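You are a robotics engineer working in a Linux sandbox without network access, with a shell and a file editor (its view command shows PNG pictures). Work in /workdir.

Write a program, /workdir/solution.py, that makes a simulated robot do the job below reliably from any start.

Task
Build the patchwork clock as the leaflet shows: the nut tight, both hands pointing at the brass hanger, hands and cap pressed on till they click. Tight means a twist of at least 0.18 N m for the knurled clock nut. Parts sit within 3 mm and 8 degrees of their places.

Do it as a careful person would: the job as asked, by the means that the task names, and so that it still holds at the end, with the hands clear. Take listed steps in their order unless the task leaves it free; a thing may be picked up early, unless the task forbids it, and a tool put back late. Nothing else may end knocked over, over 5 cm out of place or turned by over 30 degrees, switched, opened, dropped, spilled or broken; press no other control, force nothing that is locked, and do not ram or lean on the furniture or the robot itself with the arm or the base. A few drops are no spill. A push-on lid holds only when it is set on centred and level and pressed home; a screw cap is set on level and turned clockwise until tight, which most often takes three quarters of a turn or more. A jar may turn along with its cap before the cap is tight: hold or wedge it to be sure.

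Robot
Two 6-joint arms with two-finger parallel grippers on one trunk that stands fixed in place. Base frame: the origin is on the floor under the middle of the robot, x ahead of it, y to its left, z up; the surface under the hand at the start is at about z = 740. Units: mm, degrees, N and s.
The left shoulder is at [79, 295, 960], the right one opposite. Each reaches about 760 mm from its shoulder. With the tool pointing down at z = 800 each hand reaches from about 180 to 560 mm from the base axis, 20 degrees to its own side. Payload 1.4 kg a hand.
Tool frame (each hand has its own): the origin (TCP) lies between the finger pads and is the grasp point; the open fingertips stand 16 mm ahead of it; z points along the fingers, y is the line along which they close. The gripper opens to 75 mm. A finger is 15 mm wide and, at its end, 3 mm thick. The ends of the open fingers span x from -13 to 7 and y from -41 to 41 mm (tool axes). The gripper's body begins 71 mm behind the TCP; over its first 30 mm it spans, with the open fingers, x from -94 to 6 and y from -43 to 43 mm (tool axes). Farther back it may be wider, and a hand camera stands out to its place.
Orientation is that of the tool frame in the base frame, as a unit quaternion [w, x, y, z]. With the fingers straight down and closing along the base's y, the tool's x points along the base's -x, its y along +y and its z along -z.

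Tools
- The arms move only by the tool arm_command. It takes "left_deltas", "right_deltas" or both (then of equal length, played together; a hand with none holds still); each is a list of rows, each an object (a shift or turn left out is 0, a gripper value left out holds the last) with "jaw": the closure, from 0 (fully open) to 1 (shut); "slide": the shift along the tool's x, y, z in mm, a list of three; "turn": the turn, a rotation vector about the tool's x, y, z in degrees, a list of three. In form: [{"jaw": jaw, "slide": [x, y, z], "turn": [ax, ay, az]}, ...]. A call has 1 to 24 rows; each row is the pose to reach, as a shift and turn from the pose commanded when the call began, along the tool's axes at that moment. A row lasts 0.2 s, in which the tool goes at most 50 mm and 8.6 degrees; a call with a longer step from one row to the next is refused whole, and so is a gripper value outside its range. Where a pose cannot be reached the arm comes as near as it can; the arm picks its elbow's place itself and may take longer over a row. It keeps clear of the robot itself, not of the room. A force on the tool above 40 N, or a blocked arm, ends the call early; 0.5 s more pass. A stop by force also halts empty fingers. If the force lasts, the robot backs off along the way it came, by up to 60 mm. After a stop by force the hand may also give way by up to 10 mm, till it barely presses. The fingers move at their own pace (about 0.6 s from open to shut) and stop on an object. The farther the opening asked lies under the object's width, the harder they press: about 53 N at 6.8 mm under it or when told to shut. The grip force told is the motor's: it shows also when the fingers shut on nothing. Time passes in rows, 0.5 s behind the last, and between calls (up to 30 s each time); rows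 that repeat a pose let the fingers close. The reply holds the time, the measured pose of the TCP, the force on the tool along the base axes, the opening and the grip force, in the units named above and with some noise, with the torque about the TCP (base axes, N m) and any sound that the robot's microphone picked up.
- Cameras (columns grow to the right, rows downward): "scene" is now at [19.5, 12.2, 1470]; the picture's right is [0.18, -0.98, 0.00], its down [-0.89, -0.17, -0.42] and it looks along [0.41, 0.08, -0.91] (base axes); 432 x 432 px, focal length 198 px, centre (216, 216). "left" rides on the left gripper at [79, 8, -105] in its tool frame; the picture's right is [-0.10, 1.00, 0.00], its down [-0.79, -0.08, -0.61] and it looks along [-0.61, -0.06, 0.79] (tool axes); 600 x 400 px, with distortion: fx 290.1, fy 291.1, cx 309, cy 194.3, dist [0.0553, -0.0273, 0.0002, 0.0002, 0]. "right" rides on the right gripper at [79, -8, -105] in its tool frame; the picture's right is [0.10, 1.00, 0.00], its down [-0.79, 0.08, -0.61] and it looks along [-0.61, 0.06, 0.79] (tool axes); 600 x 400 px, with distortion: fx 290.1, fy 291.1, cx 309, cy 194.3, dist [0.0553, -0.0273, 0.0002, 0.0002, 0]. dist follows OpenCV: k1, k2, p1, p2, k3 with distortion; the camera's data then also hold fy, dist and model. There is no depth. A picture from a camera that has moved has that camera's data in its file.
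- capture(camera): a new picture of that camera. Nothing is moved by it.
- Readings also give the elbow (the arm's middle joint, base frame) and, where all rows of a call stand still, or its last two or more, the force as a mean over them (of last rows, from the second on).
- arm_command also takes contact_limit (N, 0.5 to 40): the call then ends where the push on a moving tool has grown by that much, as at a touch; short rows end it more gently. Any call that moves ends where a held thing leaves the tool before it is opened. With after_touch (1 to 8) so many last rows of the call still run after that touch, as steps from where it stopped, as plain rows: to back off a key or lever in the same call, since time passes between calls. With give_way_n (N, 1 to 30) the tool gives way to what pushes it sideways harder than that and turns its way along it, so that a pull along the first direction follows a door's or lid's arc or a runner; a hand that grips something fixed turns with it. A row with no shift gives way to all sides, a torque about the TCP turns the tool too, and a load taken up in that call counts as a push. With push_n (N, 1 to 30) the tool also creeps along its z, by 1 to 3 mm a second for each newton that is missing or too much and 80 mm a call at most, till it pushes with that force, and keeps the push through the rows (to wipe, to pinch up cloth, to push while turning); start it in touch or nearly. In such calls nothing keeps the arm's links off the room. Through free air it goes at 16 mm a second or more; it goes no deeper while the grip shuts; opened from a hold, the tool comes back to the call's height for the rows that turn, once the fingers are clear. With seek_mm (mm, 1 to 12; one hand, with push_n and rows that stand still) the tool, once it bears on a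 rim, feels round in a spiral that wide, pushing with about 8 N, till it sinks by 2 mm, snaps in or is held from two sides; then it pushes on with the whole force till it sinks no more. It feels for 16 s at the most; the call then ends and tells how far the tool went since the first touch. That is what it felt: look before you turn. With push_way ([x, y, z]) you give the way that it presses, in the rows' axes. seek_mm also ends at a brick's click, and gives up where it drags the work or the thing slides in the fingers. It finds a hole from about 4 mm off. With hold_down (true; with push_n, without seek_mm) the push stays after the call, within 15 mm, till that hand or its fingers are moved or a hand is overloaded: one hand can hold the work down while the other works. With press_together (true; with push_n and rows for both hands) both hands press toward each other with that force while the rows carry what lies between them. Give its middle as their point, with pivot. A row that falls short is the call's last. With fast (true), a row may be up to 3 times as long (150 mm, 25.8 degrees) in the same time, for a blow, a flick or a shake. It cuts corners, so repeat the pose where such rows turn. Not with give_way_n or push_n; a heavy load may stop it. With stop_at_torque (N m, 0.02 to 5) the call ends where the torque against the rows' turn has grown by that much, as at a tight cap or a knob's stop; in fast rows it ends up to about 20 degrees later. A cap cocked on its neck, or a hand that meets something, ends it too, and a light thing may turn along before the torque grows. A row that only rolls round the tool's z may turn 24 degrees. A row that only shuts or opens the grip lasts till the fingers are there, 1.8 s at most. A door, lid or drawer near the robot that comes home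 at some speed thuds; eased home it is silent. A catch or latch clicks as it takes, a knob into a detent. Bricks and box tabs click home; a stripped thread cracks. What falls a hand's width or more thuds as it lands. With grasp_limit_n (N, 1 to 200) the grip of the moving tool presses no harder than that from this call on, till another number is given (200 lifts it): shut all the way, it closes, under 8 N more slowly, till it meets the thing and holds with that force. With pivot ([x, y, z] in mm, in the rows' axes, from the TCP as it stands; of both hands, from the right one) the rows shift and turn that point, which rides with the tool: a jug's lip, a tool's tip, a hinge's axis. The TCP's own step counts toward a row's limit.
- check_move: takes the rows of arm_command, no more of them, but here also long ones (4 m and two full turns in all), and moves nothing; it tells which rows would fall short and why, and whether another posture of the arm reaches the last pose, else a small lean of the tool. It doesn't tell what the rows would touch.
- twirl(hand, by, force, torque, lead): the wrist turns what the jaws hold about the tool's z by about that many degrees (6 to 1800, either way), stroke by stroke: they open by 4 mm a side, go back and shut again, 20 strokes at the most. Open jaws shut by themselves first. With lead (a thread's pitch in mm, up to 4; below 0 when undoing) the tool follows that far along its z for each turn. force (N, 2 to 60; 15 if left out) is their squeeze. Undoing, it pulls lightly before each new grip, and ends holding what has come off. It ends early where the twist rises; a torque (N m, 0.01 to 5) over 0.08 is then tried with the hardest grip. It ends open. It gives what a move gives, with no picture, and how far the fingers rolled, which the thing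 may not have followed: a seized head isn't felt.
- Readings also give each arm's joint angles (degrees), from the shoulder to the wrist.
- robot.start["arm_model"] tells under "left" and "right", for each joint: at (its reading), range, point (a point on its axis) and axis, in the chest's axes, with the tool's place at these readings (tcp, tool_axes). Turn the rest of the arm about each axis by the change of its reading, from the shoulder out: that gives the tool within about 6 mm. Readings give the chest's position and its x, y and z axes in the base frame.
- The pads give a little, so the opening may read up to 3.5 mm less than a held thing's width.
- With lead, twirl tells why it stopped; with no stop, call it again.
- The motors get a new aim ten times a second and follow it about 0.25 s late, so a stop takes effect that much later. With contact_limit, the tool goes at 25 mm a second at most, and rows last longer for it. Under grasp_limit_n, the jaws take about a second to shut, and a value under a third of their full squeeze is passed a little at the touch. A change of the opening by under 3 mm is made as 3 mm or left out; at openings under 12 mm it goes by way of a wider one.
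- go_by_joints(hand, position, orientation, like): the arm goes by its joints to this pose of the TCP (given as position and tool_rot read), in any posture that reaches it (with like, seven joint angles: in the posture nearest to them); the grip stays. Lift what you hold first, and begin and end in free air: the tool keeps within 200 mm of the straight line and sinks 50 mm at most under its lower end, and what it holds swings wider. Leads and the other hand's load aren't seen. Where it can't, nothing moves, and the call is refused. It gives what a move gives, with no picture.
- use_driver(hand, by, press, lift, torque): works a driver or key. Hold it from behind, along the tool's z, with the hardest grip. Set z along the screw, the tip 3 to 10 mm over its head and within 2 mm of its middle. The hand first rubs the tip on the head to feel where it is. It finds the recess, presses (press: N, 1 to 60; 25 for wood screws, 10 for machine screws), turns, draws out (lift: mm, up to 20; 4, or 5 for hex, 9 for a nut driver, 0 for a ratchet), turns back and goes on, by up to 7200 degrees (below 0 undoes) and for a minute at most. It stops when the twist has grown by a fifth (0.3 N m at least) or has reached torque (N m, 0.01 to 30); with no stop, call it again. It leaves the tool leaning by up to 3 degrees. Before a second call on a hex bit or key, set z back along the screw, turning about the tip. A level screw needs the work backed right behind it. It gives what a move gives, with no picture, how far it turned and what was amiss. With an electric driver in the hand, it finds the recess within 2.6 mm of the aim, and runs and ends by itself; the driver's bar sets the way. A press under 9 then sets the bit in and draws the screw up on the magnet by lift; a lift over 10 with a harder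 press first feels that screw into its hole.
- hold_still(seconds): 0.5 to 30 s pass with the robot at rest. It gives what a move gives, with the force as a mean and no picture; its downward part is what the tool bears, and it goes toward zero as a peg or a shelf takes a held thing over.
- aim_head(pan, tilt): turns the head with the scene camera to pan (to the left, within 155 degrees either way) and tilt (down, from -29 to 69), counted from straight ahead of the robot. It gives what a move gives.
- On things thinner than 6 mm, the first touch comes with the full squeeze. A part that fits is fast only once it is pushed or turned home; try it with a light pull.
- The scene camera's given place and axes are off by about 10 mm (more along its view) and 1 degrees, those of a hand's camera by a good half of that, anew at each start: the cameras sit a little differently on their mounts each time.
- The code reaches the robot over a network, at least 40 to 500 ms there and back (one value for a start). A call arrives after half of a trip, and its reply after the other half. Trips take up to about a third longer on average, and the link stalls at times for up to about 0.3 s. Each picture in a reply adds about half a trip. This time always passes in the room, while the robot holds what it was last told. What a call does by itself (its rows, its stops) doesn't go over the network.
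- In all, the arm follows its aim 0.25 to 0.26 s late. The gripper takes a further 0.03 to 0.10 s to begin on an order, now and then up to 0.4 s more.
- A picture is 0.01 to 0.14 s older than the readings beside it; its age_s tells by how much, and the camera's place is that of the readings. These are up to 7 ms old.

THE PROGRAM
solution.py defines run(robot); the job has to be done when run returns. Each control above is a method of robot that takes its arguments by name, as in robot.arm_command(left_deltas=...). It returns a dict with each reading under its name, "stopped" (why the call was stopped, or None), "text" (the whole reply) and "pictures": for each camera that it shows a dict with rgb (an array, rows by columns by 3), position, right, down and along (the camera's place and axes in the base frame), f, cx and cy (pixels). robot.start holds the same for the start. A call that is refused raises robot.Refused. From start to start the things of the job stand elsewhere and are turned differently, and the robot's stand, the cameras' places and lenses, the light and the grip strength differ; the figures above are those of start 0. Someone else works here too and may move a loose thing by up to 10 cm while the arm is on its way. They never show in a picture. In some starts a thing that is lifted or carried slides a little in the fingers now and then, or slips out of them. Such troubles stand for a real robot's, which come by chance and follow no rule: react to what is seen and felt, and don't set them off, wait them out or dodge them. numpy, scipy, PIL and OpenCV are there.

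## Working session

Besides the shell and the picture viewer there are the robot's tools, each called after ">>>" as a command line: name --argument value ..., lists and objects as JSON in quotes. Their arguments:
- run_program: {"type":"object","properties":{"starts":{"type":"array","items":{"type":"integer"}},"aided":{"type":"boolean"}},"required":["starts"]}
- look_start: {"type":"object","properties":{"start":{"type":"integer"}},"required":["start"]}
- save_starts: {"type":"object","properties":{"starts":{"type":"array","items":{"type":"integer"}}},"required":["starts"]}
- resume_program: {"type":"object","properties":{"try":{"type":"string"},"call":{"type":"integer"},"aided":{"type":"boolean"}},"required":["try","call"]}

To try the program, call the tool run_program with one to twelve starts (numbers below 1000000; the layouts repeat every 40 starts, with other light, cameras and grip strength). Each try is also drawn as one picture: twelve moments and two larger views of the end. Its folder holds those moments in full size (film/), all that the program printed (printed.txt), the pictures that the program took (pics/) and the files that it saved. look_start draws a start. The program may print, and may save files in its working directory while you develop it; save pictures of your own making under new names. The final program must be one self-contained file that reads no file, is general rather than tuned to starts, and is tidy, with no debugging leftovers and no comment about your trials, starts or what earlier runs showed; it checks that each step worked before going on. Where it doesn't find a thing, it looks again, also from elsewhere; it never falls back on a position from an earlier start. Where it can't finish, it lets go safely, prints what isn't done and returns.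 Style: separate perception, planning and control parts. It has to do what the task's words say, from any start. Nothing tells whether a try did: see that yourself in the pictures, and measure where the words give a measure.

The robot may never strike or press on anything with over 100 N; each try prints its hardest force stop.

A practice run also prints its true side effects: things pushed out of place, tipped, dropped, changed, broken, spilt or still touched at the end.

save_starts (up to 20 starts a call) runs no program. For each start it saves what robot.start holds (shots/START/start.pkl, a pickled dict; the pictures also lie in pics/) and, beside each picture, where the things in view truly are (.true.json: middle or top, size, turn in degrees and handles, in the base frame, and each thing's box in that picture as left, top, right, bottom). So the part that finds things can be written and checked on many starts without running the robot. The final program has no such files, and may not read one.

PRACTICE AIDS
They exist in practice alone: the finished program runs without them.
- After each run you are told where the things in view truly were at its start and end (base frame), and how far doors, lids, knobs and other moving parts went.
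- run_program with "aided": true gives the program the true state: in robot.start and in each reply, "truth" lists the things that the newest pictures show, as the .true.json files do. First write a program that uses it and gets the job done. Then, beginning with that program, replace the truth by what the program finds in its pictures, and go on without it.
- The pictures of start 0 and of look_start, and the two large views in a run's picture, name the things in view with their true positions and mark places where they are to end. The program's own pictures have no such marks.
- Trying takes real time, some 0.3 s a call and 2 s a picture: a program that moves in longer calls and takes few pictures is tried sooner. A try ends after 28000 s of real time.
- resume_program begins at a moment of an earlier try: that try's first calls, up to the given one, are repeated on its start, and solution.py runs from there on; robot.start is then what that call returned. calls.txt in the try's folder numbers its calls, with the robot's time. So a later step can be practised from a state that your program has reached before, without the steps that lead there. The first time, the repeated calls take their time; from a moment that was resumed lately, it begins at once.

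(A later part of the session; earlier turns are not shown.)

```bash
cd /workdir; cat src/a_geometry.py src/b_shapes.py
```

```text
import itertools

import cv2
import numpy as np
from scipy.optimize import least_squares

# ======================================================================== geometry

UP = np.array([0.0, 0.0, 1.0])
TOOL_DOWN = np.diag([-1.0, 1.0, -1.0])


def rot_x(deg):
    c, s = np.cos(np.radians(deg)), np.sin(np.radians(deg))
    return np.array([[1, 0, 0], [0, c, -s], [0, s, c]])


def rot_y(deg):
    c, s = np.cos(np.radians(deg)), np.sin(np.radians(deg))
    return np.array([[c, 0, s], [0, 1, 0], [-s, 0, c]])


def rot_z(deg):
    c, s = np.cos(np.radians(deg)), np.sin(np.radians(deg))
    return np.array([[c, -s, 0], [s, c, 0], [0, 0, 1]])


def from_rotvec(deg):
    return cv2.Rodrigues(np.radians(np.asarray(deg, float)))[0]


def to_rotvec(R):
    axis = np.array([R[2, 1] - R[1, 2], R[0, 2] - R[2, 0], R[1, 0] - R[0, 1]]) / 2
    sine, cosine = np.linalg.norm(axis), (np.trace(R) - 1) / 2
    if sine < 1e-4 and cosine < 0:
        return np.degrees(cv2.Rodrigues(R)[0].ravel())
    return axis * np.degrees(np.arctan2(sine, cosine)) / max(sine, 1e-12)


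def from_quaternion(quat):
    w, *v = np.asarray(quat, float) / np.linalg.norm(quat)
    K = np.array([[0, -v[2], v[1]], [v[2], 0, -v[0]], [-v[1], v[0], 0]])
    return np.eye(3) + 2 * w * K + 2 * K @ K


def to_quaternion(R):
    turn = np.radians(to_rotvec(R))
    angle = np.linalg.norm(turn)
    return [float(np.cos(angle / 2)), *map(float, turn * np.sin(angle / 2) / max(angle, 1e-12))]


def nearest_rotation(M):
    u, _, v = np.linalg.svd(M)
    return u @ v


def wrap(deg):
    return (deg + 180.0) % 360.0 - 180.0


def bearing(v):
    return float(np.degrees(np.arctan2(v[1], v[0])))


def flat_distance(a, b):
    return float(np.hypot(a[0] - b[0], a[1] - b[1]))


class Pose:
    """A rigid frame: origin p (mm) and axes R (columns) in its parent frame."""

    def __init__(self, p=(0, 0, 0), R=None):
        self.p = np.array(p, float)
        self.R = np.eye(3) if R is None else R

    def __matmul__(self, other):
        return Pose(self.p + self.R @ other.p, self.R @ other.R)

    def __call__(self, points):
        return np.asarray(points, float) @ self.R.T + self.p

    def inverse(self):
        return Pose(-self.R.T @ self.p, self.R.T)

    def shifted(self, offset):
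        return Pose(self.p + offset, self.R)

    def raised(self, height):
        return self.shifted(UP * height)

    def nudged(self, step):
        """Shifted by step[:3] and turned about its own origin by step[3:], in the parent's axes."""
        return Pose(self.p + step[:3], from_rotvec(step[3:]) @ self.R)

    def step_to(self, other):
        return np.r_[other.p - self.p, to_rotvec(other.R @ self.R.T)]

    @property
    def yaw(self):
        return bearing(self.R[:, 0])

    @property
    def tilt(self):
        return float(np.degrees(np.arccos(np.clip(self.R[2, 2], -1, 1))))


def level_pose(p, yaw):
    return Pose(p, rot_z(yaw))


class Kinematics:
    """Closed-form kinematics of one arm. Joints: base, shoulder, elbow, wrist pitch, wrist yaw, roll."""

    SHOULDER_OUT = 20.0
    UPPER_ARM = 264.0
    FOREARM = np.array([245.0, 0.0, 60.0])
    WRIST = 74.0
    HAND = np.array([166.3, 0.0, -44.0])
    FLANGE_TO_TOOL = np.array([[0.0, 0, 1], [0, 1, 0], [-1, 0, 0]])

    def __init__(self, side):
        self.sign = 1 if side == "right" else -1
        self.base = np.array([60.0, -300.0 * self.sign, 960.0])
        self.low = np.array([-148.0, -88, -62, -88, -88, -118])    # the elbow is kept from straightening
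        self.high = np.array([148.0, 118, 85, 88, 88, 118])
        self.offsets = np.zeros(6)      # true joint angles less the readings

    def joints_from_reading(self, angles):
        s = self.sign
        return np.array([s * angles[0], angles[1], angles[3] - 90, angles[4], s * (90 - angles[5]), s * angles[6]])

    def reading_from_joints(self, q):
        s = self.sign
        return [float(v) for v in (s * q[0], q[1], 0, q[2] + 90, q[3], 90 - s * q[4], s * q[5])]

    def chain(self, q):
        """The tool's pose, and a point and the direction of each joint's axis."""
        R1 = rot_z(q[0])
        R2 = R1 @ rot_y(q[1])
        R3 = R2 @ rot_y(q[2])
        R4 = R3 @ rot_y(q[3])
        R5 = R4 @ rot_z(q[4])
        R6 = R5 @ rot_x(q[5])
        shoulder = self.base + R1[:, 0] * self.SHOULDER_OUT
        elbow = shoulder + R2[:, 2] * self.UPPER_ARM
        pitch = elbow + R3 @ self.FOREARM
        wrist = pitch + R4[:, 0] * self.WRIST
        points = np.array([self.base, shoulder, elbow, pitch, wrist, wrist])
        axes = np.array([UP, R1[:, 1], R1[:, 1], R1[:, 1], R4[:, 2], R5[:, 0]])
        return Pose(wrist + R6 @ self.HAND, R6 @ self.FLANGE_TO_TOOL), points, axes

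    def forward(self, q):
        return self.chain(q)[0]

    def jacobian(self, q, point=None):
        """Shift of a point on the tool (mm) and turn of the tool (degrees) for each degree of each joint."""
        tool, points, axes = self.chain(q)
        point = tool.p if point is None else point
        return np.vstack([np.cross(axes, point - points).T * np.pi / 180, axes.T])

    def inverse(self, tool):
        """The joints for a pose, whatever their ranges; the arm is stretched out toward a pose beyond its reach."""
        flange = tool.R @ self.FLANGE_TO_TOOL.T
        wrist = tool.p - flange @ self.HAND - self.base
        q1 = bearing(wrist)
        M = rot_z(-q1) @ flange
        pitch = np.arctan2(-M[2, 0], M[0, 0])
        x = np.hypot(wrist[0], wrist[1]) - self.SHOULDER_OUT - self.WRIST * np.cos(pitch)
        z = wrist[2] + self.WRIST * np.sin(pitch)
        a, b = self.UPPER_ARM, np.hypot(*self.FOREARM[::2])
        span = min(max(np.hypot(x, z), 40), a + b - 0.1)
        q2 = np.arctan2(x, z) - np.arccos((a * a + span * span - b * b) / (2 * a * span))
        q3 = np.pi - np.arccos((a * a + b * b - span * span) / (2 * a * b)) - np.arctan2(*self.FOREARM[::2])
        q5, q6 = np.arcsin(min(max(M[1, 0], -1), 1)), np.arctan2(-M[1, 2], M[1, 1])
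        return np.r_[q1, np.degrees([q2, q3, pitch - q2 - q3, q5, q6])]

    def margin(self, q):
        """Degrees left to the nearest end of a joint's range."""
        return float(min((q - self.offsets - self.low).min(), (self.high + self.offsets - q).min()))

    def nearest(self, tool, point):
        """Joints for a pose; where it is out of reach, the tool leans so that the point on it keeps its place."""
        q, low, high = self.inverse(tool), self.low + self.offsets + 3, self.high + self.offsets - 3
        if self.margin(q) >= 3:
            return q
        q, weight = np.clip(q, low, high), np.array([1, 1, 1, 0.15, 0.15, 0.15])
        for _ in range(15):
            now = self.forward(q)
            error = np.r_[tool(point) - now(point), to_rotvec(tool.R @ now.R.T)] * weight
            J = self.jacobian(q, now(point)) * weight[:, None]
            pull = J.T @ error
            J[:, ((q <= low) & (pull < 0)) | ((q >= high) & (pull > 0))] = 0
            q = np.clip(q + np.clip(np.linalg.solve(J.T @ J + 0.01 * np.eye(6), J.T @ error), -8, 8), low, high)
        return q


# ======================================================================== the kit and the gripper


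def prism(outline, bottom, top):
    outline = np.asarray(outline, float)
    return np.vstack([np.c_[outline, np.full(len(outline), float(z))] for z in (bottom, top)])


def mirrored(half):
    return list(half) + [(x, -y) for x, y in reversed(half) if y]


def circle(radius, corners=24):
    a = np.arange(corners) * 2 * np.pi / corners
    return radius * np.c_[np.cos(a), np.sin(a)]


def cylinder(radius, bottom, top, corners=24):
    return prism(circle(radius, corners), bottom, top)


class Kind:
    """A sort of part, as convex solids. Its frame lies in its underside, x toward a wide end or a point."""

    def __init__(self, name, colour, solids, hole=0.0, count=1):
        self.name, self.colour, self.solids, self.hole, self.count = name, colour, solids, hole, count
        points = np.vstack(solids)
        self.height = float(points[:, 2].max())
        self.radius = float(np.hypot(points[:, 0], points[:, 1]).max())
        self.is_petal, self.is_hand = name.endswith("petal"), name.endswith("hand")
        self.is_round = not (self.is_petal or self.is_hand)
        self.depth_spread = 1.5 if self.is_petal else 0.1       # only a large outline tells how far away it is
        self.middle = np.array([0.35 * self.radius if self.is_hand else 4.0 * self.is_petal, 0, self.height / 2])

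    def overturned(self, pose):
        """The pose with the same outline and the other side up."""
        return pose @ Pose(UP * (10.5 if self.is_petal else self.height), rot_x(180))

    def at(self, pose):
        return [pose(solid) for solid in self.solids]


PETAL_OUTLINE = np.array(mirrored([(-29.45, 5.8), (18.7, 18.65), (23.4, 16.9), (27.2, 11.7), (29.45, 3.8)]))
PETAL_BODY = np.vstack([prism(PETAL_OUTLINE, 0, 10.5), prism(0.4 * PETAL_OUTLINE, 11.5, 12)])
PETAL_COLOURS = ("red", "yellow", "green", "blue", "purple", "pink")
PETALS = [Kind(colour + " petal", colour, [PETAL_BODY], count=2) for colour in PETAL_COLOURS]
HUB = cylinder(9.0, 0, 6.2)
MEDALLION = Kind("medallion", "cream", [cylinder(28.0, 0, 8, 36)], hole=5.3)
NUT = Kind("nut", "brass", [cylinder(12.6, 0, 8)], hole=5.2)
HOUR_HAND = Kind("hour hand", "black", [HUB, prism(mirrored([(7, 3.05), (35, 6), (50, 0)]), 0.6, 2)], hole=3.55)
MINUTE_HAND = Kind("minute hand", "black", [HUB, prism(mirrored([(7, 3.0), (53.3, 4), (76, 0)]), 0.6, 2)], hole=2.55)
CAP = Kind("cap", "orange", [np.vstack([cylinder(7.3, 0, 8), cylinder(3.6, 9.2, 9.5, 12)])], hole=1.5)
FASTENERS = [NUT, HOUR_HAND, MINUTE_HAND, CAP]
KINDS = [*PETALS, MEDALLION, *FASTENERS]            # in the leaflet's order

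# The plate's frame lies in its face, at the shaft, with x toward the hanger.
TABLE_HEIGHT = 740.0
FACE_HEIGHT = TABLE_HEIGHT + 23.5
PLATE_RADIUS = 94.0
PLATE_DISC = np.vstack([cylinder(PLATE_RADIUS, -6.8, -0.9, 96), cylinder(PLATE_RADIUS - 0.9, -7.7, 0, 96)])
HANGER = prism(mirrored([(90, 11), (113, 11), (118.5, 9.5), (122.5, 5.5), (124, 0)]), -5.5, -2.5)
RIB_HEIGHT = 5.4
RIBS = [prism(mirrored([(47.45, 2), (66.8, 2)]), 0, RIB_HEIGHT) @ rot_z(-30 * hour).T for hour in range(12)]
PETAL_SEATS = [level_pose(rot_z(-30 * hour)[:, 0] * 53.5, -30 * hour) for hour in range(12)]
SHAFT_STEPS = [(1.2, 50.5), (2.25, 45.5), (3.25, 37.5), (4.9, 28.7)]        # the radius and the top of each
SHAFT = [cylinder(radius, 0, top, 12) for radius, top in SHAFT_STEPS]
SHAFT_HEIGHT = SHAFT_STEPS[0][1]
SEATS = {kind: PETAL_SEATS[hour::6] for hour, kind in enumerate(PETALS)}
SEATS.update({kind: [Pose([0, 0, height])] for kind, height in (
    (MEDALLION, 12.0), (NUT, 20.0), (HOUR_HAND, 30.0), (MINUTE_HAND, 38.0), (CAP, 46.0))})
FREE_DROPS = {MEDALLION: 12.0, NUT: 24.7, HOUR_HAND: 31.5, MINUTE_HAND: 40.0, CAP: 47.0}    # how low each goes with no force

# One finger in tool axes, y counted from its pad: the edges that the hand camera sees, and its bulk.
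FINGER_EDGES = np.array([[5.64, 17.05, -34.5], [5.61, 12.05, -22.5], [5.45, 7.67, -11.6], [5.44, 2.73, 15.86],
                         [4.54, 0.34, 16.03], [-5.62, 0.28, 15.94], [-18.41, 0.25, 1.66], [-28.4, 0.92, -9.5],
                         [-49.51, 2.18, -34.5]])
FINGER_SOLIDS = [np.array([[5.5, 0, 16], [5.5, 2.8, 16], [-5.6, 0, 16], [-5.6, 2.8, 16],
                           [5.5, 0, -11.6], [5.5, 7.7, -11.6], [-30, 0, -11.6], [-30, 7.7, -11.6]]),
                 np.array([[5.5, 0, -11.6], [5.5, 7.7, -11.6], [-30, 0, -11.6], [-30, 7.7, -11.6],
                           [6, 0, -72], [6, 34, -62], [6, 34, -72], [-82, 0, -72], [-82, 24, -72]])]
PAD_OUTLINE = np.array([[5.5, 0, -11.6], [5.5, 0, 16], [-5.6, 0, 16], [-30, 0, -11.6]])
PALM = prism(mirrored([(-94, 48), (10, 48)]), -100, -63)
CAMERA_BODY = np.array([[x, y, z] for y in (-30, 30) for x, z in ((62, -118), (96, -92), (110, -110), (76, -136))])
# What the robot keeps apart: points of the hand, each with its least distance to the platform and to the arm's foot.
HAND_SPHERES = np.array([[x, side * y, z, platform, foot] for side in (-1, 1) for x, y, z, platform, foot in (
    (95, 12, -122, 15, 62), (-6, 34, 0, 25, 64), (-1, 53, -54, 19, 81), (-85, 50, -59, 22, 84), (-42, 16, -65, 57, 116))])
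KEEP_OUT_MIDDLE, KEEP_OUT_HALF_SIZE = np.array([0, 0, 823.5]), np.array([157, 427, 30.5])
PLATFORM_FRONT, PLATFORM_END, PLATFORM_HEIGHTS = 167.0, 420.0, (793.5, 854.0)      # the black slab under the arms
FINGERTIP = np.array([0.0, 0.0, 16.0])
FULL_OPENING = 75.0


def finger_points(points, opening):
    """The given points of a finger, for both fingers, in tool axes."""
    return [(points + [0, opening / 2, 0]) * [1, side, 1] for side in (-1, 1)]


def gripper_solids(opening):
    return [PALM] + [solid for piece in FINGER_SOLIDS for solid in finger_points(piece, opening)]


def filled(solid, steps):
    """Points on the straight lines between all corners of a convex solid."""
    a, b = np.triu_indices(len(solid), 1)
    points = np.linspace(solid[a], solid[b], steps).reshape(-1, 3)
    return np.unique(np.round(points / 1.5), axis=0) * 1.5


FINGER_CLOUD = np.vstack([FINGER_SOLIDS[0], filled(FINGER_SOLIDS[0], 7), filled(FINGER_SOLIDS[1], 7)])
BODY_CLOUD = np.vstack([filled(PALM, 5), filled(CAMERA_BODY, 4)])


def gripper_cloud(opening):
    return np.vstack([BODY_CLOUD, *finger_points(FINGER_CLOUD, opening)])
```

```bash
cd /workdir; sed -n 1,330p src/c_perception.py
```

```text
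# ======================================================================== perception

# colour: hue, hue tolerance, least saturation, least and greatest value, all relative to the bare table
COLOURS = {"red": (0, 10, 0.36, 0.10, 9), "yellow": (51, 12, 0.42, 0.25, 9), "green": (116, 32, 0.26, 0.05, 9),
           "blue": (221, 20, 0.20, 0.10, 9), "purple": (269, 22, 0.22, 0.10, 9), "pink": (336, 14, 0.13, 0.15, 9),
           "brass": (35, 12, 0.55, 0.08, 1.2), "orange": (19, 10, 0.45, 0.08, 9), "wood": (39, 17, 0.14, 0.35, 9),
           "cream": (48, 28, 0.045, 0.80, 9)}


def ramp(x, middle, width):
    return np.clip((x - middle) / width + 0.5, 0, 1)


def sample(image, uv):
    uv = np.asarray(uv, np.float32)
    return cv2.remap(image, uv[..., 0], uv[..., 1], cv2.INTER_LINEAR, borderMode=cv2.BORDER_REPLICATE)


def fill_hulls(outlines, shape):
    out = np.zeros(shape, np.uint8)
    for uv in outlines:
        cv2.fillConvexPoly(out, cv2.convexHull(np.round(np.clip(uv, -3000, 3000) * 8).astype(np.int32)), 1, shift=3)
    return out


def table_colour(rgb, guess=None):
    """The colour of the bare table: the commonest light grey in the picture."""
    pixels = rgb[:260:4, ::4].reshape(-1, 3).astype(float) + 1
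    white = np.ones(3) if guess is None else guess / guess.mean()
    for tolerance in ((0.22, 0.10, 0.05) if guess is None else (0.07,)):
        balanced = pixels / white
        grey = pixels[(np.ptp(balanced, axis=1) < tolerance * balanced.max(1)) & (balanced.min(1) > 75)]
        if len(grey) < 150:
            return np.full(3, 190.0) if guess is None else guess
        colour = np.median(grey, axis=0)
        white = colour / colour.mean()
    return colour


class View:
    """A hand camera's picture, with the joint readings and the poses of the tool and the camera."""

    def __init__(self, picture, reading, tool, mount, opening, white):
        self.fx, self.fy = picture["f"], picture.get("fy", picture["f"])
        self.cx, self.cy = picture["cx"], picture["cy"]
        self.dist = np.array(picture.get("dist", np.zeros(5)), float)
        self.picture, self.raw = picture, picture["rgb"]
        self.size = np.array(self.raw.shape[1::-1])
        self.reading, self.opening = reading, opening
        level = table_colour(self.raw, white).mean() / white.mean()
        self.rgb = (self.raw / (white * level)).astype(np.float32)
        self.hsv = cv2.cvtColor(cv2.GaussianBlur(self.rgb, (0, 0), 0.6), cv2.COLOR_RGB2HSV)
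        self.place(tool, mount)

    def place(self, tool, mount):
        self.tool, self.camera = tool, tool @ mount
        pixels = np.stack(np.meshgrid(*(np.arange(1.5, size, 4) for size in self.size)), -1)
        spots = [self.on_plane(pixels, min(height, self.camera.p[2])) for height in PLATFORM_HEIGHTS]
        beyond = np.min([np.maximum(s[:, 0] - PLATFORM_FRONT, abs(s[:, 1]) - PLATFORM_END) for s in spots], axis=0)
        beyond = cv2.resize(beyond.reshape(len(pixels), -1), self.raw.shape[1::-1])
        black = cv2.dilate((self.likeness("black") > 0.5).astype(np.uint8), np.ones((5, 5)))
        self.platform = beyond < np.where(black, 18, -10)

    def local(self, points):
        return (np.asarray(points, float) - self.camera.p) @ self.camera.R

    def lens(self, X):
        """Pixels of points given in the camera's axes."""
        depth = np.maximum(X[..., 2], 5.0)
        x, y = X[..., 0] / depth, X[..., 1] / depth
        r2 = np.minimum(x * x + y * y, 2.2)
        k1, k2, p1, p2, k3 = self.dist
        gain = 1 + r2 * (k1 + r2 * (k2 + r2 * k3))
        return np.stack([self.fx * (x * gain + 2 * p1 * x * y + p2 * (r2 + 2 * x * x)) + self.cx,
                         self.fy * (y * gain + p1 * (r2 + 2 * y * y) + 2 * p2 * x * y) + self.cy], -1)

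    def project(self, points):
        return self.lens(self.local(points))

    def rays(self, uv):
        matrix = np.array([[self.fx, 0, self.cx], [0, self.fy, self.cy], [0, 0, 1]])
        flat = cv2.undistortPoints(np.asarray(uv, float).reshape(-1, 1, 2), matrix, self.dist).reshape(-1, 2)
        return np.c_[flat, np.ones(len(flat))] @ self.camera.R.T

    def on_plane(self, uv, height):
        """Where the rays of these pixels meet a level plane; far away for rays that miss it."""
        rays = self.rays(uv)
        return self.camera.p + rays * ((height - self.camera.p[2]) / np.minimum(rays[:, 2:], -0.02))

    def inside(self, uv, border=4):
        return np.all((uv > border) & (uv < self.size - 1 - border), axis=-1)

    def mask(self, solids, grow=0):
        """The pixels that convex solids, given in the room's frame, cover."""
        out = fill_hulls([self.project(solid) for solid in solids], self.raw.shape[:2])
        if grow:
            out = cv2.dilate(out, cv2.getStructuringElement(cv2.MORPH_ELLIPSE, (2 * grow + 1,) * 2))
        return out > 0

    def hidden(self, solids=(), grow=3):
        """The pixels behind the robot's platform, the gripper or the given solids."""
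        return self.platform | self.mask([self.tool(s) for s in gripper_solids(self.opening)] + list(solids), grow)

    def covered(self, mask, uv):
        ij = np.clip(np.round(uv).astype(int), 0, self.size - 1)
        return mask[ij[..., 1], ij[..., 0]]

    def likeness(self, colour):
        """For each pixel, from 0 to 1, how much it looks like this colour."""
        hue, saturation, value = np.moveaxis(self.hsv, 2, 0)
        if colour in ("black", "blacker than shade"):
            light = ramp(value, 0.48, 0.3) if colour == "black" else ramp(np.log(value + 0.02), -1.2, 2.0)
            return (1 - light) * (1 - ramp(saturation * value, 0.13, 0.08))
        if colour == "dark":
            around = cv2.blur(cv2.morphologyEx(value, cv2.MORPH_CLOSE, np.ones((35, 35))), (15, 15))
            return 1 - ramp(value / (around + 0.01), 0.62, 0.6)
        centre, tolerance, least, darkest, lightest = COLOURS[colour]
        like = ramp(tolerance - abs(wrap(hue - centre)), 0, 0.6 * tolerance) * ramp(saturation, least, 0.7 * least)
        like *= ramp(value, darkest, 0.1) * (1 - ramp(value, lightest, 0.2))
        if colour == "cream":
            like *= 1 - ramp(saturation, 0.25, 0.06)
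        return like


def outline_samples(view, solid, pose, spacing):
    """Points along a convex solid's outline in the picture: in its own frame, as pixels, and outward normals."""
    X = view.local(pose(solid))
    flat = X[:, :2] / np.maximum(X[:, 2:], 5.0) * view.fx
    corners = cv2.convexHull(flat.astype(np.float32), returnPoints=False, clockwise=False).ravel()
    ring = np.r_[corners, corners[0]]
    run = np.r_[0, np.cumsum(np.linalg.norm(np.diff(flat[ring], axis=0), axis=1))]
    at = np.linspace(0, run[-1], int(np.clip(run[-1] / spacing, 8, 250)), endpoint=False) + 0.3
    edge = np.clip(np.searchsorted(run, at) - 1, 0, len(corners) - 1)
    along = solid[ring[edge + 1]] - solid[ring[edge]]
    points = solid[ring[edge]] + along * ((at - run[edge]) / (np.diff(run)[edge] + 1e-9))[:, None]
    uv = view.project(pose(points))
    tangent = view.project(pose(points + 0.01 * along)) - uv
    tangent /= np.linalg.norm(tangent, axis=1, keepdims=True) + 1e-12
    return points, uv, np.c_[tangent[:, 1], -tangent[:, 0]]


def find_edges(view, likeness, uv, normals, reach):
    """How far along each normal the likeness ends (pixels), and whether it clearly does; with none, any edge will do."""
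    step = 0.25
    offsets = np.arange(-reach - 2, reach + 2 + step, step)
    path = uv[:, None] + normals[:, None] * offsets[None, :, None]
    colour = sample(view.rgb, path)
    slope = np.linalg.norm(colour[:, 11:-5] - colour[:, 5:-11], axis=2)
    if likeness is None:
        fall = worth = np.ones_like(slope)
    else:
        like = sample(likeness, path)
        fall = like[:, :-16] - like[:, 16:]
        worth = np.maximum(fall, 0) * (1.1 - like[:, 16:]) ** 2
    offsets = offsets[8:-8]
    best = (worth * slope * (1 - 0.3 * abs(offsets) / reach)).argmax(1)
    rows = np.arange(len(uv))
    peak = slope[rows, best]
    weight = np.maximum(slope - 0.6 * peak[:, None], 0) * (abs(offsets - offsets[best][:, None]) < 1.3)
    shift = (weight * offsets).sum(1) / (weight.sum(1) + 1e-9)
    return shift, (fall[rows, best] > 0.24) & (peak > 0.04) & (best > 0) & (best < len(offsets) - 1)


class Feature:
    """A convex solid whose outline shows against a different colour, unless the given pixels hide it."""

    def __init__(self, solid, likeness, hidden, spacing=2.5):
        self.solid, self.likeness, self.hidden, self.spacing = solid, likeness, hidden, spacing


class Fit:
    """A fitted pose, the share of the visible outline that agrees with it, and how firmly it is fixed."""

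    def __init__(self, pose, agreement=0.0, points=0, visible=0.0, information=None):
        self.pose, self.agreement, self.points, self.visible = pose, agreement, points, visible
        self.information = np.zeros((6, 6)) if information is None else information


def match_outlines(view, features_at, pose, reach):
    """Model points, the edge pixels found for them, their normals, and the counts in view and in all."""
    found, in_view, total = [], 0, 0
    for feature in features_at(pose):
        points, uv, normals = outline_samples(view, feature.solid, pose, feature.spacing)
        total += len(uv)
        keep = view.inside(uv) & ~view.covered(feature.hidden, uv)
        if not keep.any():
            continue
        points, uv, normals = points[keep], uv[keep], normals[keep]
        in_view += len(uv)
        shift, clear = find_edges(view, feature.likeness, uv, normals, reach)
        edges = uv + normals * shift[:, None]
        clear &= ~view.covered(feature.hidden, edges)
        found.append(np.c_[points, edges, normals][clear])
    found = np.vstack(found) if found else np.zeros((0, 7))
    return found[:, :3], found[:, 3:5], found[:, 5:], in_view, total


def fit_outlines(view, features_at, start, spread, reaches=(6, 3, 2), axes=np.eye(3)):
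    """Refines a pose until the features' outlines lie on the picture's edges.

    spread: how far it may lie from the start, as three shifts (mm) and three turns (degrees) along the axes.
    """
    pixel_noise = 0.7
    both = np.kron(np.eye(2), axes)
    stiffness = both @ np.diag(1 / np.square(spread)) @ both.T
    pose, fit = start, Fit(start)
    for reach in reaches:
        points, edges, normals, in_view, total = match_outlines(view, features_at, pose, reach)
        if len(points) < 6:
            return Fit(pose, visible=in_view / max(total, 1))

        def misfit(trial):
            return ((view.project(trial(points)) - edges) * normals).sum(1)

        for scale in (reach / 2, reach / 3, reach / 4):
            error = misfit(pose)
            J = np.column_stack([(misfit(pose.nudged(0.02 * axis)) - error) / 0.02 for axis in np.eye(6)])
            weight = 1 / (1 + (error / scale) ** 2) / pixel_noise ** 2
            information = J.T @ (J * weight[:, None])
            pull = J.T @ (weight * error) + stiffness @ start.step_to(pose)
            pose = pose.nudged(-np.linalg.solve(information + stiffness, pull))
        agreeing = int((abs(misfit(pose)) < 0.9).sum())
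        fit = Fit(pose, agreeing / in_view, agreeing, in_view / total, information)
    return fit


def part_features(view, kind, hidden):
    """A function that lists the outlines of a part at a given pose."""
    if kind is MEDALLION:
        foot, face = (cylinder(kind.radius, height, height, 36) for height in (0, kind.height))
        hole = Feature(cylinder(kind.hole, kind.height, kind.height, 16), view.likeness("dark"), hidden, 1.2)
        return lambda pose: [hole, Feature(face, None, hidden, 3.5),
                             Feature(foot, None, hidden | view.mask([pose(face)], 2), 3.5)]
    like = view.likeness("blacker than shade" if kind.is_hand else kind.colour)

    def features_at(pose):
        if len(kind.solids) == 1:
            return [Feature(kind.solids[0], like, hidden, 2.5 if kind.is_petal else 1.5)]
        hub, blade = kind.solids
        return [Feature(hub, like, hidden | view.mask([pose(blade)], 2), 1.2),
                Feature(blade, like, hidden | view.mask([pose(hub)], 2))]
    return features_at


def fit_part(view, kind, start, spread, behind=(), reaches=(6, 3, 2), axes=np.eye(3)):
    """Fits a part near a given pose; behind: solids that may hide some of it."""
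    return fit_outlines(view, part_features(view, kind, view.hidden(behind, 2)), start, spread, reaches, axes)


def apparent_shift(view, solid, pose, other):
    """How far apart (mm, across the line of sight) a solid's corners show in two poses."""
    pixels = np.sqrt(np.square(view.project(pose(solid)) - view.project(other(solid))).sum(1).mean())
    return float(pixels * view.local(pose.p)[2] / view.fx)


def seated_pose(view, kind, pose, behind):
    """A part's pose if the picture shows it in the given one, a hand perhaps a little turned; else None."""
    starts = [pose @ level_pose([0, 0, 0], yaw) for yaw in (range(-24, 25, 6) if kind.is_hand else [0])]
    fit = max((fit_part(view, kind, start, [1.5, 1.5, 1.5, 3, 3, 3], behind, (8, 4, 2)) for start in starts),
              key=lambda fit: fit.points * fit.agreement)
    seen = Pose(fit.pose.p, pose.R) if kind.is_hand else fit.pose
    return fit.pose if fit.agreement > 0.45 and apparent_shift(view, kind.solids[0], pose, seen) < 2.6 else None


def fit_plate(view, start, spread, built=(), others=(), reaches=(6, 3, 2)):
    """Fits the plate by its rim, hanger, bare ribs and seated petals.

    built: the kinds and seats of the parts on it; others: solids in the room that may hide some of it.
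    """
    petals = [(kind, seat) for kind, seat in built if kind.is_petal]
    petals.sort(key=lambda petal: np.linalg.norm(start(petal[1].p) - view.camera.p))
    middle = SHAFT + [solid for kind, seat in built if not kind.is_petal for solid in kind.at(seat)]
    like = {colour: view.likeness(colour) for colour in {"wood", "dark", "brass"} | {k.colour for k, _ in petals}}

    def features_at(pose):
        hidden = view.hidden([pose(solid) for solid in middle] + list(others))
        features = []
        for kind, seat in petals:
            features.append(Feature(seat(PETAL_BODY), like[kind.colour], hidden, 5))
            hidden = hidden | view.mask([pose(seat(PETAL_BODY))], 2)
        return features + [Feature(rib, like["dark"], hidden) for rib in RIBS] + [
            Feature(PLATE_DISC, like["wood"], hidden | view.mask([pose(HANGER)], 3), 5),
            Feature(HANGER, like["brass"], hidden | view.mask([pose(PLATE_DISC)], 3), 4)]
    return fit_outlines(view, features_at, start, spread, reaches)


def find_plate(view, around, reach, built=()):
    """Looks for the plate within reach of a point: a coloured disc on the bare table, then its turn."""
    cell, hidden = 4.0, view.hidden()
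    steps = np.arange(-reach - 120, reach + 121, cell)
    grid = np.stack(np.meshgrid(around[0] + steps, around[1] + steps, [FACE_HEIGHT], indexing="ij"), -1)[:, :, 0]

    def evidence(image, points):
        uv = view.project(points)
        seen = view.inside(uv) & ~view.covered(hidden, uv)
        return (2 * sample(image, uv.reshape(-1, uv.shape[-2], 2)).reshape(seen.shape) - 1) * seen

    radius = np.hypot(*np.meshgrid(*[np.arange(-120, 121, cell)] * 2))
    pattern = ((radius > 35) & (radius < 90)) - 1.3 * ((radius > 101) & (radius < 120))
    scores = cv2.matchTemplate(evidence(ramp(view.hsv[..., 1], 0.14, 0.08), grid).astype(np.float32),
                               pattern.astype(np.float32), cv2.TM_CCORR) / abs(pattern).sum()
    marks = [("brass", np.array([[x, y, -2] for x in (103, 110, 117) for y in (-7, 7)]))]
    for rib, seat in zip(RIBS, PETAL_SEATS):
        seated = [kind.colour for kind, place in built if place is seat]
        marks.append((seated[0], seat([[0, 0, 11], [15, 0, 11]])) if seated
                     else ("dark", seat([[-1, 0, 4], [9, 0, 4]])))
    like = {colour: cv2.GaussianBlur(view.likeness(colour), (0, 0), 1.5) for colour, _ in marks}
    shifts = np.array([[x, y, 0] for x in range(-9, 10, 3) for y in range(-9, 10, 3)])
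    turns = np.array([rot_z(yaw) for yaw in range(0, 360, 3)])
    best = None
    for _ in range(3):
        row, column = np.unravel_index(scores.argmax(), scores.shape)
        if scores[row, column] < 0.25:
            break
        scores[max(row - 15, 0):row + 15, max(column - 15, 0):column + 15] = -1
        middles = grid[row + 30, column + 30] + shifts
        votes = sum(evidence(like[colour], middles[:, None, None] + points @ turns.transpose(0, 2, 1)).sum(2)
                    for colour, points in marks)
        shift, turn = np.unravel_index(votes.argmax(), votes.shape)
        fit = fit_plate(view, Pose(middles[shift], turns[turn]), [20, 20, 20, 5, 5, 5], built, (), (8, 5, 3, 2))
        if fit.agreement > 0.55 and fit.visible > 0.3 and (best is None or fit.points > best.points):
            best = fit
    return best


def hanger_votes(view, plate):
    """For each of the twelve hours of a plate's pose, how much brass shows beyond the rim."""
    points = np.array([[x, y, -2] for x in (104, 109, 114, 119) for y in (-7, 7)])
    uv = view.project(plate(np.array([points @ seat.R.T for seat in PETAL_SEATS])))
```

```bash
cd /workdir; sed -n 331,620p src/c_perception.py
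```

```text
    seen = view.inside(uv) & ~view.covered(view.hidden([plate(PLATE_DISC)]), uv)
    return ((2 * sample(view.likeness("brass"), uv) - 1) * seen).mean(1)


def nearest_hour(plate, yaw):
    """A plate's pose, turned by whole hours to point as nearly as it can in a given direction."""
    return plate @ level_pose([0, 0, 0], 30 * round(wrap(yaw - plate.yaw) / 30))


def plate_in_views(views, expected, built):
    """The plate near its expected pose, turned as the hanger shows or else as expected; None if it is not there."""
    fits = [(view, fit) for view in views for fit in [find_plate(view, expected.p, 130, built)] if fit]
    if not fits:
        return None
    plate = nearest_hour(max(fits, key=lambda sighting: sighting[1].points)[1].pose, expected.yaw)
    votes = sum(hanger_votes(view, nearest_hour(fit.pose, plate.yaw)) for view, fit in fits) + 0.5 * np.eye(12)[0]
    return plate @ Pose(R=PETAL_SEATS[votes.argmax()].R)


def fit_fingers(views, nominal):
    """The camera's pose on the tool, from where the two fingers show in its pictures."""
    a, b = FINGER_EDGES[:-1], FINGER_EDGES[1:]
    counts = np.array([5, 5, 16, 4, 4, 8, 5, 8])
    points = np.vstack([np.linspace(p, q, 2 * n + 1)[1::2] for p, q, n in zip(a, b, counts)])
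    along = np.repeat(b - a, counts, axis=0)
    blacks = [view.likeness("black") for view in views]

    def outline(view, mount):
        to_camera = mount.inverse()
        uv, ahead = (np.vstack([view.lens(to_camera(f)) for f in finger_points(p, view.opening)])
                     for p in (points, points + 0.01 * along))
        tangent = (ahead - uv) / np.linalg.norm(ahead - uv, axis=1, keepdims=True)
        return uv, np.c_[tangent[:, 1], -tangent[:, 0]] * np.repeat([1, -1], len(points))[:, None]

    def contrast(mount):
        total = 0.0
        for view, black in zip(views, soft):
            uv, normals = outline(view, mount)
            total += (sample(black, (uv - 3 * normals)[None]) - sample(black, (uv + 3 * normals)[None])).sum()
        return total

    soft = [cv2.GaussianBlur(black, (0, 0), 2.5) for black in blacks]
    grid = np.arange(-15, 16, 3.0)
    mount = max((nominal.shifted([x, y, z]) for x in grid for y in grid for z in grid), key=contrast)
    spread = np.array([6, 6, 6, 0.5, 0.5, 0.5])
    for reach in (7, 3, 2):
        matches = []
        for view, black in zip(views, blacks):
            uv, normals = outline(view, mount)
            shift, clear = find_edges(view, black, uv, normals, reach)
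            matches.append((uv + normals * shift[:, None], normals * clear[:, None]))

        def misfit(x):
            trial = nominal.nudged(x[:6])
            errors = [((outline(view, trial)[0] - edges) * normals).sum(1) + x[6] * normals.any(1)
                      for view, (edges, normals) in zip(views, matches)]
            return np.r_[np.concatenate(errors), 0.5 * x[:6] / spread, x[6]]
        found = least_squares(misfit, np.r_[nominal.step_to(mount), 0], loss="cauchy", f_scale=reach / 5)
        mount = nominal.nudged(found.x[:6])
    return mount


def blobs(mask, least):
    """The pixels (column, row) of each connected patch of at least so many."""
    count, labels, stats, _ = cv2.connectedComponentsWithStats(mask.astype(np.uint8))
    for label in range(1, count):
        left, top, width, height, area = stats[label]
        if area >= least:
            yield np.argwhere(labels[top:top + height, left:left + width] == label)[:, ::-1] + [left, top]


def patch_pose(view, kind, pixels, height):
    """The level pose in which a part lying at this height best explains a patch of pixels."""
    spots = view.on_plane(pixels, height + (1.5 if kind.colour == "black" else kind.height / 2))[:, :2]
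    middle = spots.mean(0)
    if kind.is_round:
        return [level_pose([*middle, height], 0)]
    axis = np.linalg.eigh(np.cov((spots - middle).T))[1][:, 1]
    if kind.is_petal:
        return [level_pose([*(middle - 3.8 * rot_z(yaw)[:2, 0]), height], yaw)
                for yaw in bearing(axis) + np.array([0, 180, 30, 210, -30, 150])]
    poses = []
    for way in (axis, -axis):
        end = ((spots - middle) @ way).min()
        poses.append(level_pose([*(middle + way * (end + 10)), height], bearing(way)))
    return poses


class Patch:
    """Connected pixels of one colour, cut out of a picture together with their surroundings."""

    BORDER = 40

    def __init__(self, view, pixels, hidden):
        self.view, self.middle, self.area = view, pixels.mean(0), len(pixels)
        self.corner = np.maximum(pixels.min(0) - self.BORDER, 0)
        (left, top), (right, bottom) = self.corner, pixels.max(0) + self.BORDER
        self.open = ~hidden[top:bottom, left:right]
        self.mask = np.zeros_like(self.open)
        self.mask[pixels[:, 1] - top, pixels[:, 0] - left] = True

    def overlap(self, solids):
        """Intersection over union of the patch and the outline of some solids."""
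        model = fill_hulls([self.view.project(solid) - self.corner for solid in solids], self.mask.shape) > 0
        model &= self.open
        return np.count_nonzero(model & self.mask) / np.count_nonzero(model | self.mask)

    def share_of(self, kind, spot):
        """The patch's size over that of a part lying level at a spot."""
        return self.area / max(self.view.mask(kind.at(Pose(spot - UP * kind.height / 2))).sum(), 1)


def colour_mask(view, kind):
    mask = (view.likeness(kind.colour) > 0.5).astype(np.uint8)
    return (cv2.morphologyEx(mask, cv2.MORPH_CLOSE, np.ones((5, 5))) if kind.is_petal else mask) > 0


def find_parts(view, kind, height, wanted, behind=()):
    """Every fit of this kind of part lying level at the given height, at places that wanted(point) accepts."""
    hidden = view.hidden(behind)
    if kind is MEDALLION:
        candidates = (view.hsv[..., 2] < 0.75 * cv2.blur(view.hsv[..., 2], (15, 15))) & ~hidden
    else:
        candidates = colour_mask(view, kind) & ~hidden
    features_at = part_features(view, kind, hidden)
    fits = []
    for pixels in blobs(candidates, 4 if kind is MEDALLION else 12):
        spot = view.on_plane(pixels.mean(0), height + kind.height)[0]
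        if not wanted(spot):
            continue
        if kind is MEDALLION:
            start = level_pose(spot - UP * kind.height, 0)
            hole = view.mask([start(cylinder(kind.hole, kind.height, kind.height))]).sum()
            if not 0.25 * hole < len(pixels) < 2.0 * hole:
                continue
        else:
            patch = Patch(view, pixels, hidden)
            if not 0.3 < patch.share_of(kind, spot) < 2.5:
                continue
            start = max(patch_pose(view, kind, pixels, height), key=lambda pose: patch.overlap(kind.at(pose)))
        spread = [10, 10, kind.depth_spread, 0.3, 0.3, 0.1 if kind.is_round else 30]
        fit = fit_outlines(view, features_at, start, spread, (8, 4, 2, 2) if kind.is_petal else (5, 3, 2))
        if kind is not MEDALLION and patch.overlap(kind.at(fit.pose)) < 0.5:
            continue
        if fit.agreement > (0.7 if kind is MEDALLION else 0.45) and fit.visible > 0.45 and abs(fit.pose.p[2] - height) < 5:
            fits.append(fit)
    return fits


def crossing(patches):
    """The point nearest to the rays through some patches, and by how far it misses the farthest."""
    rays = [patch.view.rays(patch.middle)[0] for patch in patches]
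    across = np.array([np.eye(3) - np.outer(ray, ray) / (ray @ ray) for ray in rays])
    origins = np.array([patch.view.camera.p for patch in patches])
    point = np.linalg.solve(across.sum(0) + 1e-6 * np.eye(3), np.einsum("nij,nj->i", across, origins))
    return point, np.linalg.norm(np.einsum("nij,nj->ni", across, point - origins), axis=1).max()


def fit_patches(kind, patches, point):
    """The pose, at any tilt, in which a part near a point best explains its patches, and how well it does."""
    def score(pose):
        solids = kind.at(pose)
        sunk = max(TABLE_HEIGHT - 2 - min(solid[:, 2].min() for solid in solids), 0)
        return np.mean([patch.overlap(solids) for patch in patches]) - 0.01 * sunk - 0.0003 * pose.tilt

    def improved(pose):
        for size in (4.0, 2.0, 1.0, 0.5):
            steps = np.vstack([np.eye(6), -np.eye(6)]) * [size, size, size, 3 * size, 3 * size, 3 * size]
            for _ in range(10):
                trial = max([pose] + [pose.nudged(step) for step in steps], key=score)
                if trial is pose:
                    break
                pose = trial
        return pose

    tilts = [np.eye(3)] + [from_rotvec(tilt * rot_z(way)[:, 0]) for tilt in (20, 40, 60, 85) for way in range(0, 360, 45)]
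    turns = [tilt @ rot_z(yaw) for tilt in tilts for yaw in range(0, 360, 360 if kind.is_round else 20)]
    starts = sorted((Pose(point - R @ kind.middle, R) for R in turns), key=score)
    views = [patch.view for patch in patches]
    fits = [fit_in_views(views, kind, improved(start)) for start in starts[-8:]]
    return max((((agreement + score(pose)) / 2, pose) for agreement, pose in fits), key=lambda fit: fit[0])


def fit_in_views(views, kind, pose):
    """Refines a pose by the part's outlines in several pictures; also gives how well they agree with it."""
    camera_noise = np.diag(np.square([1.5, 1.5, 1.5, 1, 1, 1]))
    for spread in ([5, 5, 5, 12, 12, 12], [3, 3, 3, 6, 6, 6]):
        fits = [fit_part(view, kind, pose, spread, (), (6, 4, 2)) for view in views]
        fits = [fit for fit in fits if fit.visible > 0.5]
        weights = [fit.agreement ** 4 * np.linalg.inv(np.linalg.inv(fit.information + 1e-4 * np.eye(6)) + camera_noise)
                   for fit in fits]
        pull = sum((weight @ pose.step_to(fit.pose) for weight, fit in zip(weights, fits)), np.zeros(6))
        pose = pose.nudged(np.linalg.solve(sum(weights) + 0.002 * np.eye(6), pull))
    return sum(fit.agreement for fit in fits) / (len(fits) + 0.3), pose


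def shows_slot(view, kind, pose):
    """From 1 to -1: whether the picture shows the dark slot in the underside of a petal, where it should."""
    facing = pose.R[:, 2] @ (pose.p - view.camera.p) / np.linalg.norm(pose.p - view.camera.p)
    uv = view.project(pose([[[x, y, 0] for x in range(-3, 12, 2)] for y in np.arange(-8, 8.1, 1)]))
    if not kind.is_petal or facing < 0.3 or not view.inside(uv).all() or view.covered(view.hidden(), uv).any():
        return 0.0
    across = np.percentile(sample(view.hsv[..., 2], uv), 70, axis=1)
    return float(2 * ramp(1 - across[4:-4].min() / min(across[:4].max(), across[-4:].max()), 0.33, 0.2) - 1)


def right_side_up(views, kind, pose, likely_up):
    """A pose or its overturned twin: as a petal's slot tells, or else the one that is nearer to what is likely."""
    twin = kind.overturned(pose)
    votes = sum(shows_slot(view, kind, pose) - shows_slot(view, kind, twin) for view in views)
    return pose if votes + 0.5 * pose.R[:, 2] @ likely_up > 0 else twin


def find_strays(views, kind, known):
    """Poses, the likeliest first, of parts that lie anyhow, from pictures of one place taken from several sides.

    known: the solids of things that look alike but are accounted for.
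    """
    patches = []
    for view in views:
        hidden = view.hidden(known)
        patches.append([Patch(view, pixels, hidden) for pixels in blobs(colour_mask(view, kind) & ~hidden, 12)])
    found, tried = [], []
    for these, those in itertools.combinations(patches, 2):
        for pair in itertools.product(these, those):
            point, miss = crossing(pair)
            if (miss > 6 or not TABLE_HEIGHT - 8 < point[2] < FACE_HEIGHT + 60
                    or any(np.linalg.norm(point - other) < 12 for other in tried)
                    or not all(0.25 < patch.share_of(kind, point) < 2.2 for patch in pair)):
                continue
            tried.append(point)
            nearest = [min(some, key=lambda p: np.linalg.norm(p.view.project(point) - p.middle))
                       for some in patches if some]
            found.append(fit_patches(kind, [p for p in nearest if p in pair or crossing([*pair, p])[1] < 9], point))
    poses = []
    for score, pose in sorted(found, key=lambda f: -f[0]):
        if score > 0.55 and all(np.linalg.norm(pose(kind.middle) - other(kind.middle)) > 12 for other in poses):
            poses.append(pose)
    return poses


def gather_sightings(views, kinds, plate, behind):
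    """Kinds and poses of the parts that the pictures show on the table, the surest first."""
    groups = []
    for view in views:
        def wanted(point):
            return (np.linalg.norm(point - view.camera.p) < 620 and point[0] < 850 and abs(point[1]) < 720
                    and flat_distance(point, plate.p) > PLATE_RADIUS - 10)
        for kind in kinds:
            for fit in find_parts(view, kind, TABLE_HEIGHT, wanted, behind):
                weight = (fit.agreement * fit.visible) ** 2 * 300 / np.linalg.norm(fit.pose.p - view.camera.p)
                group = next((g for g in groups if g[0] is kind and flat_distance(g[1][0][1].p, fit.pose.p) < 18), None)
                if group is None:
                    groups.append((kind, [(weight, fit.pose)]))
                else:
                    group[1].append((weight, fit.pose))
    groups.sort(key=lambda group: -sum(weight for weight, _ in group[1]))
    best = [(kind, max(seen, key=lambda s: s[0])[1]) for kind, seen in groups]
    return [(kind, level_pose([*pose.p[:2], TABLE_HEIGHT], pose.yaw)) for kind, pose in best]


def calibrate(arms, sightings):
    """Each arm's joint offsets and the plate's pose, from (arm, view, fit) sightings of the level plate.

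    Also gives the sightings that agree with these; the others date from before or after the plate was moved.
    """
    def terms_of(arm, view, fit):
        lever = np.eye(6)
        lever[:3, 3:] = np.radians(np.cross(np.eye(3), fit.pose.p - view.camera.p).T)
        arm_noise = np.diag(np.square([0.6, 0.6, 0.6, 0.12, 0.12, 0.12]))
        noise = np.linalg.inv(fit.information + 1e-3 * np.eye(6)) * 4 + lever @ arm_noise @ lever.T
        return arm, view.reading, view.tool.inverse() @ fit.pose, np.linalg.inv(np.linalg.cholesky(noise))

    def misses(x, terms):
        level, offsets = level_pose([x[0], x[1], FACE_HEIGHT], x[2]), dict(zip(arms, x[3:].reshape(-1, 6)))
        return [level.step_to(arm.kin.forward(reading + offsets[arm]) @ seen) for arm, reading, seen, _ in terms]

    def misfit(x):
        return np.concatenate([term[3] @ miss for term, miss in zip(terms, misses(x, terms))] + [x[3:] / 2.0])

    x = np.zeros(3 + 6 * len(arms))
    while sightings:
        terms = [terms_of(*sighting) for sighting in sightings]
        x[:3] = np.r_[np.median([fit.pose.p[:2] for _, _, fit in sightings], axis=0), sightings[0][2].pose.yaw]
        x = least_squares(misfit, x, loss="soft_l1", f_scale=2).x
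        off = np.linalg.norm(np.array(misses(x, terms))[:, :2], axis=1)
        if off.max() < 7:
            break
        sightings = [sighting for sighting, miss in zip(sightings, off) if miss < max(7, 0.8 * off.max())]
    return x[3:].reshape(-1, 6), level_pose([x[0], x[1], FACE_HEIGHT], x[2]), sightings
```

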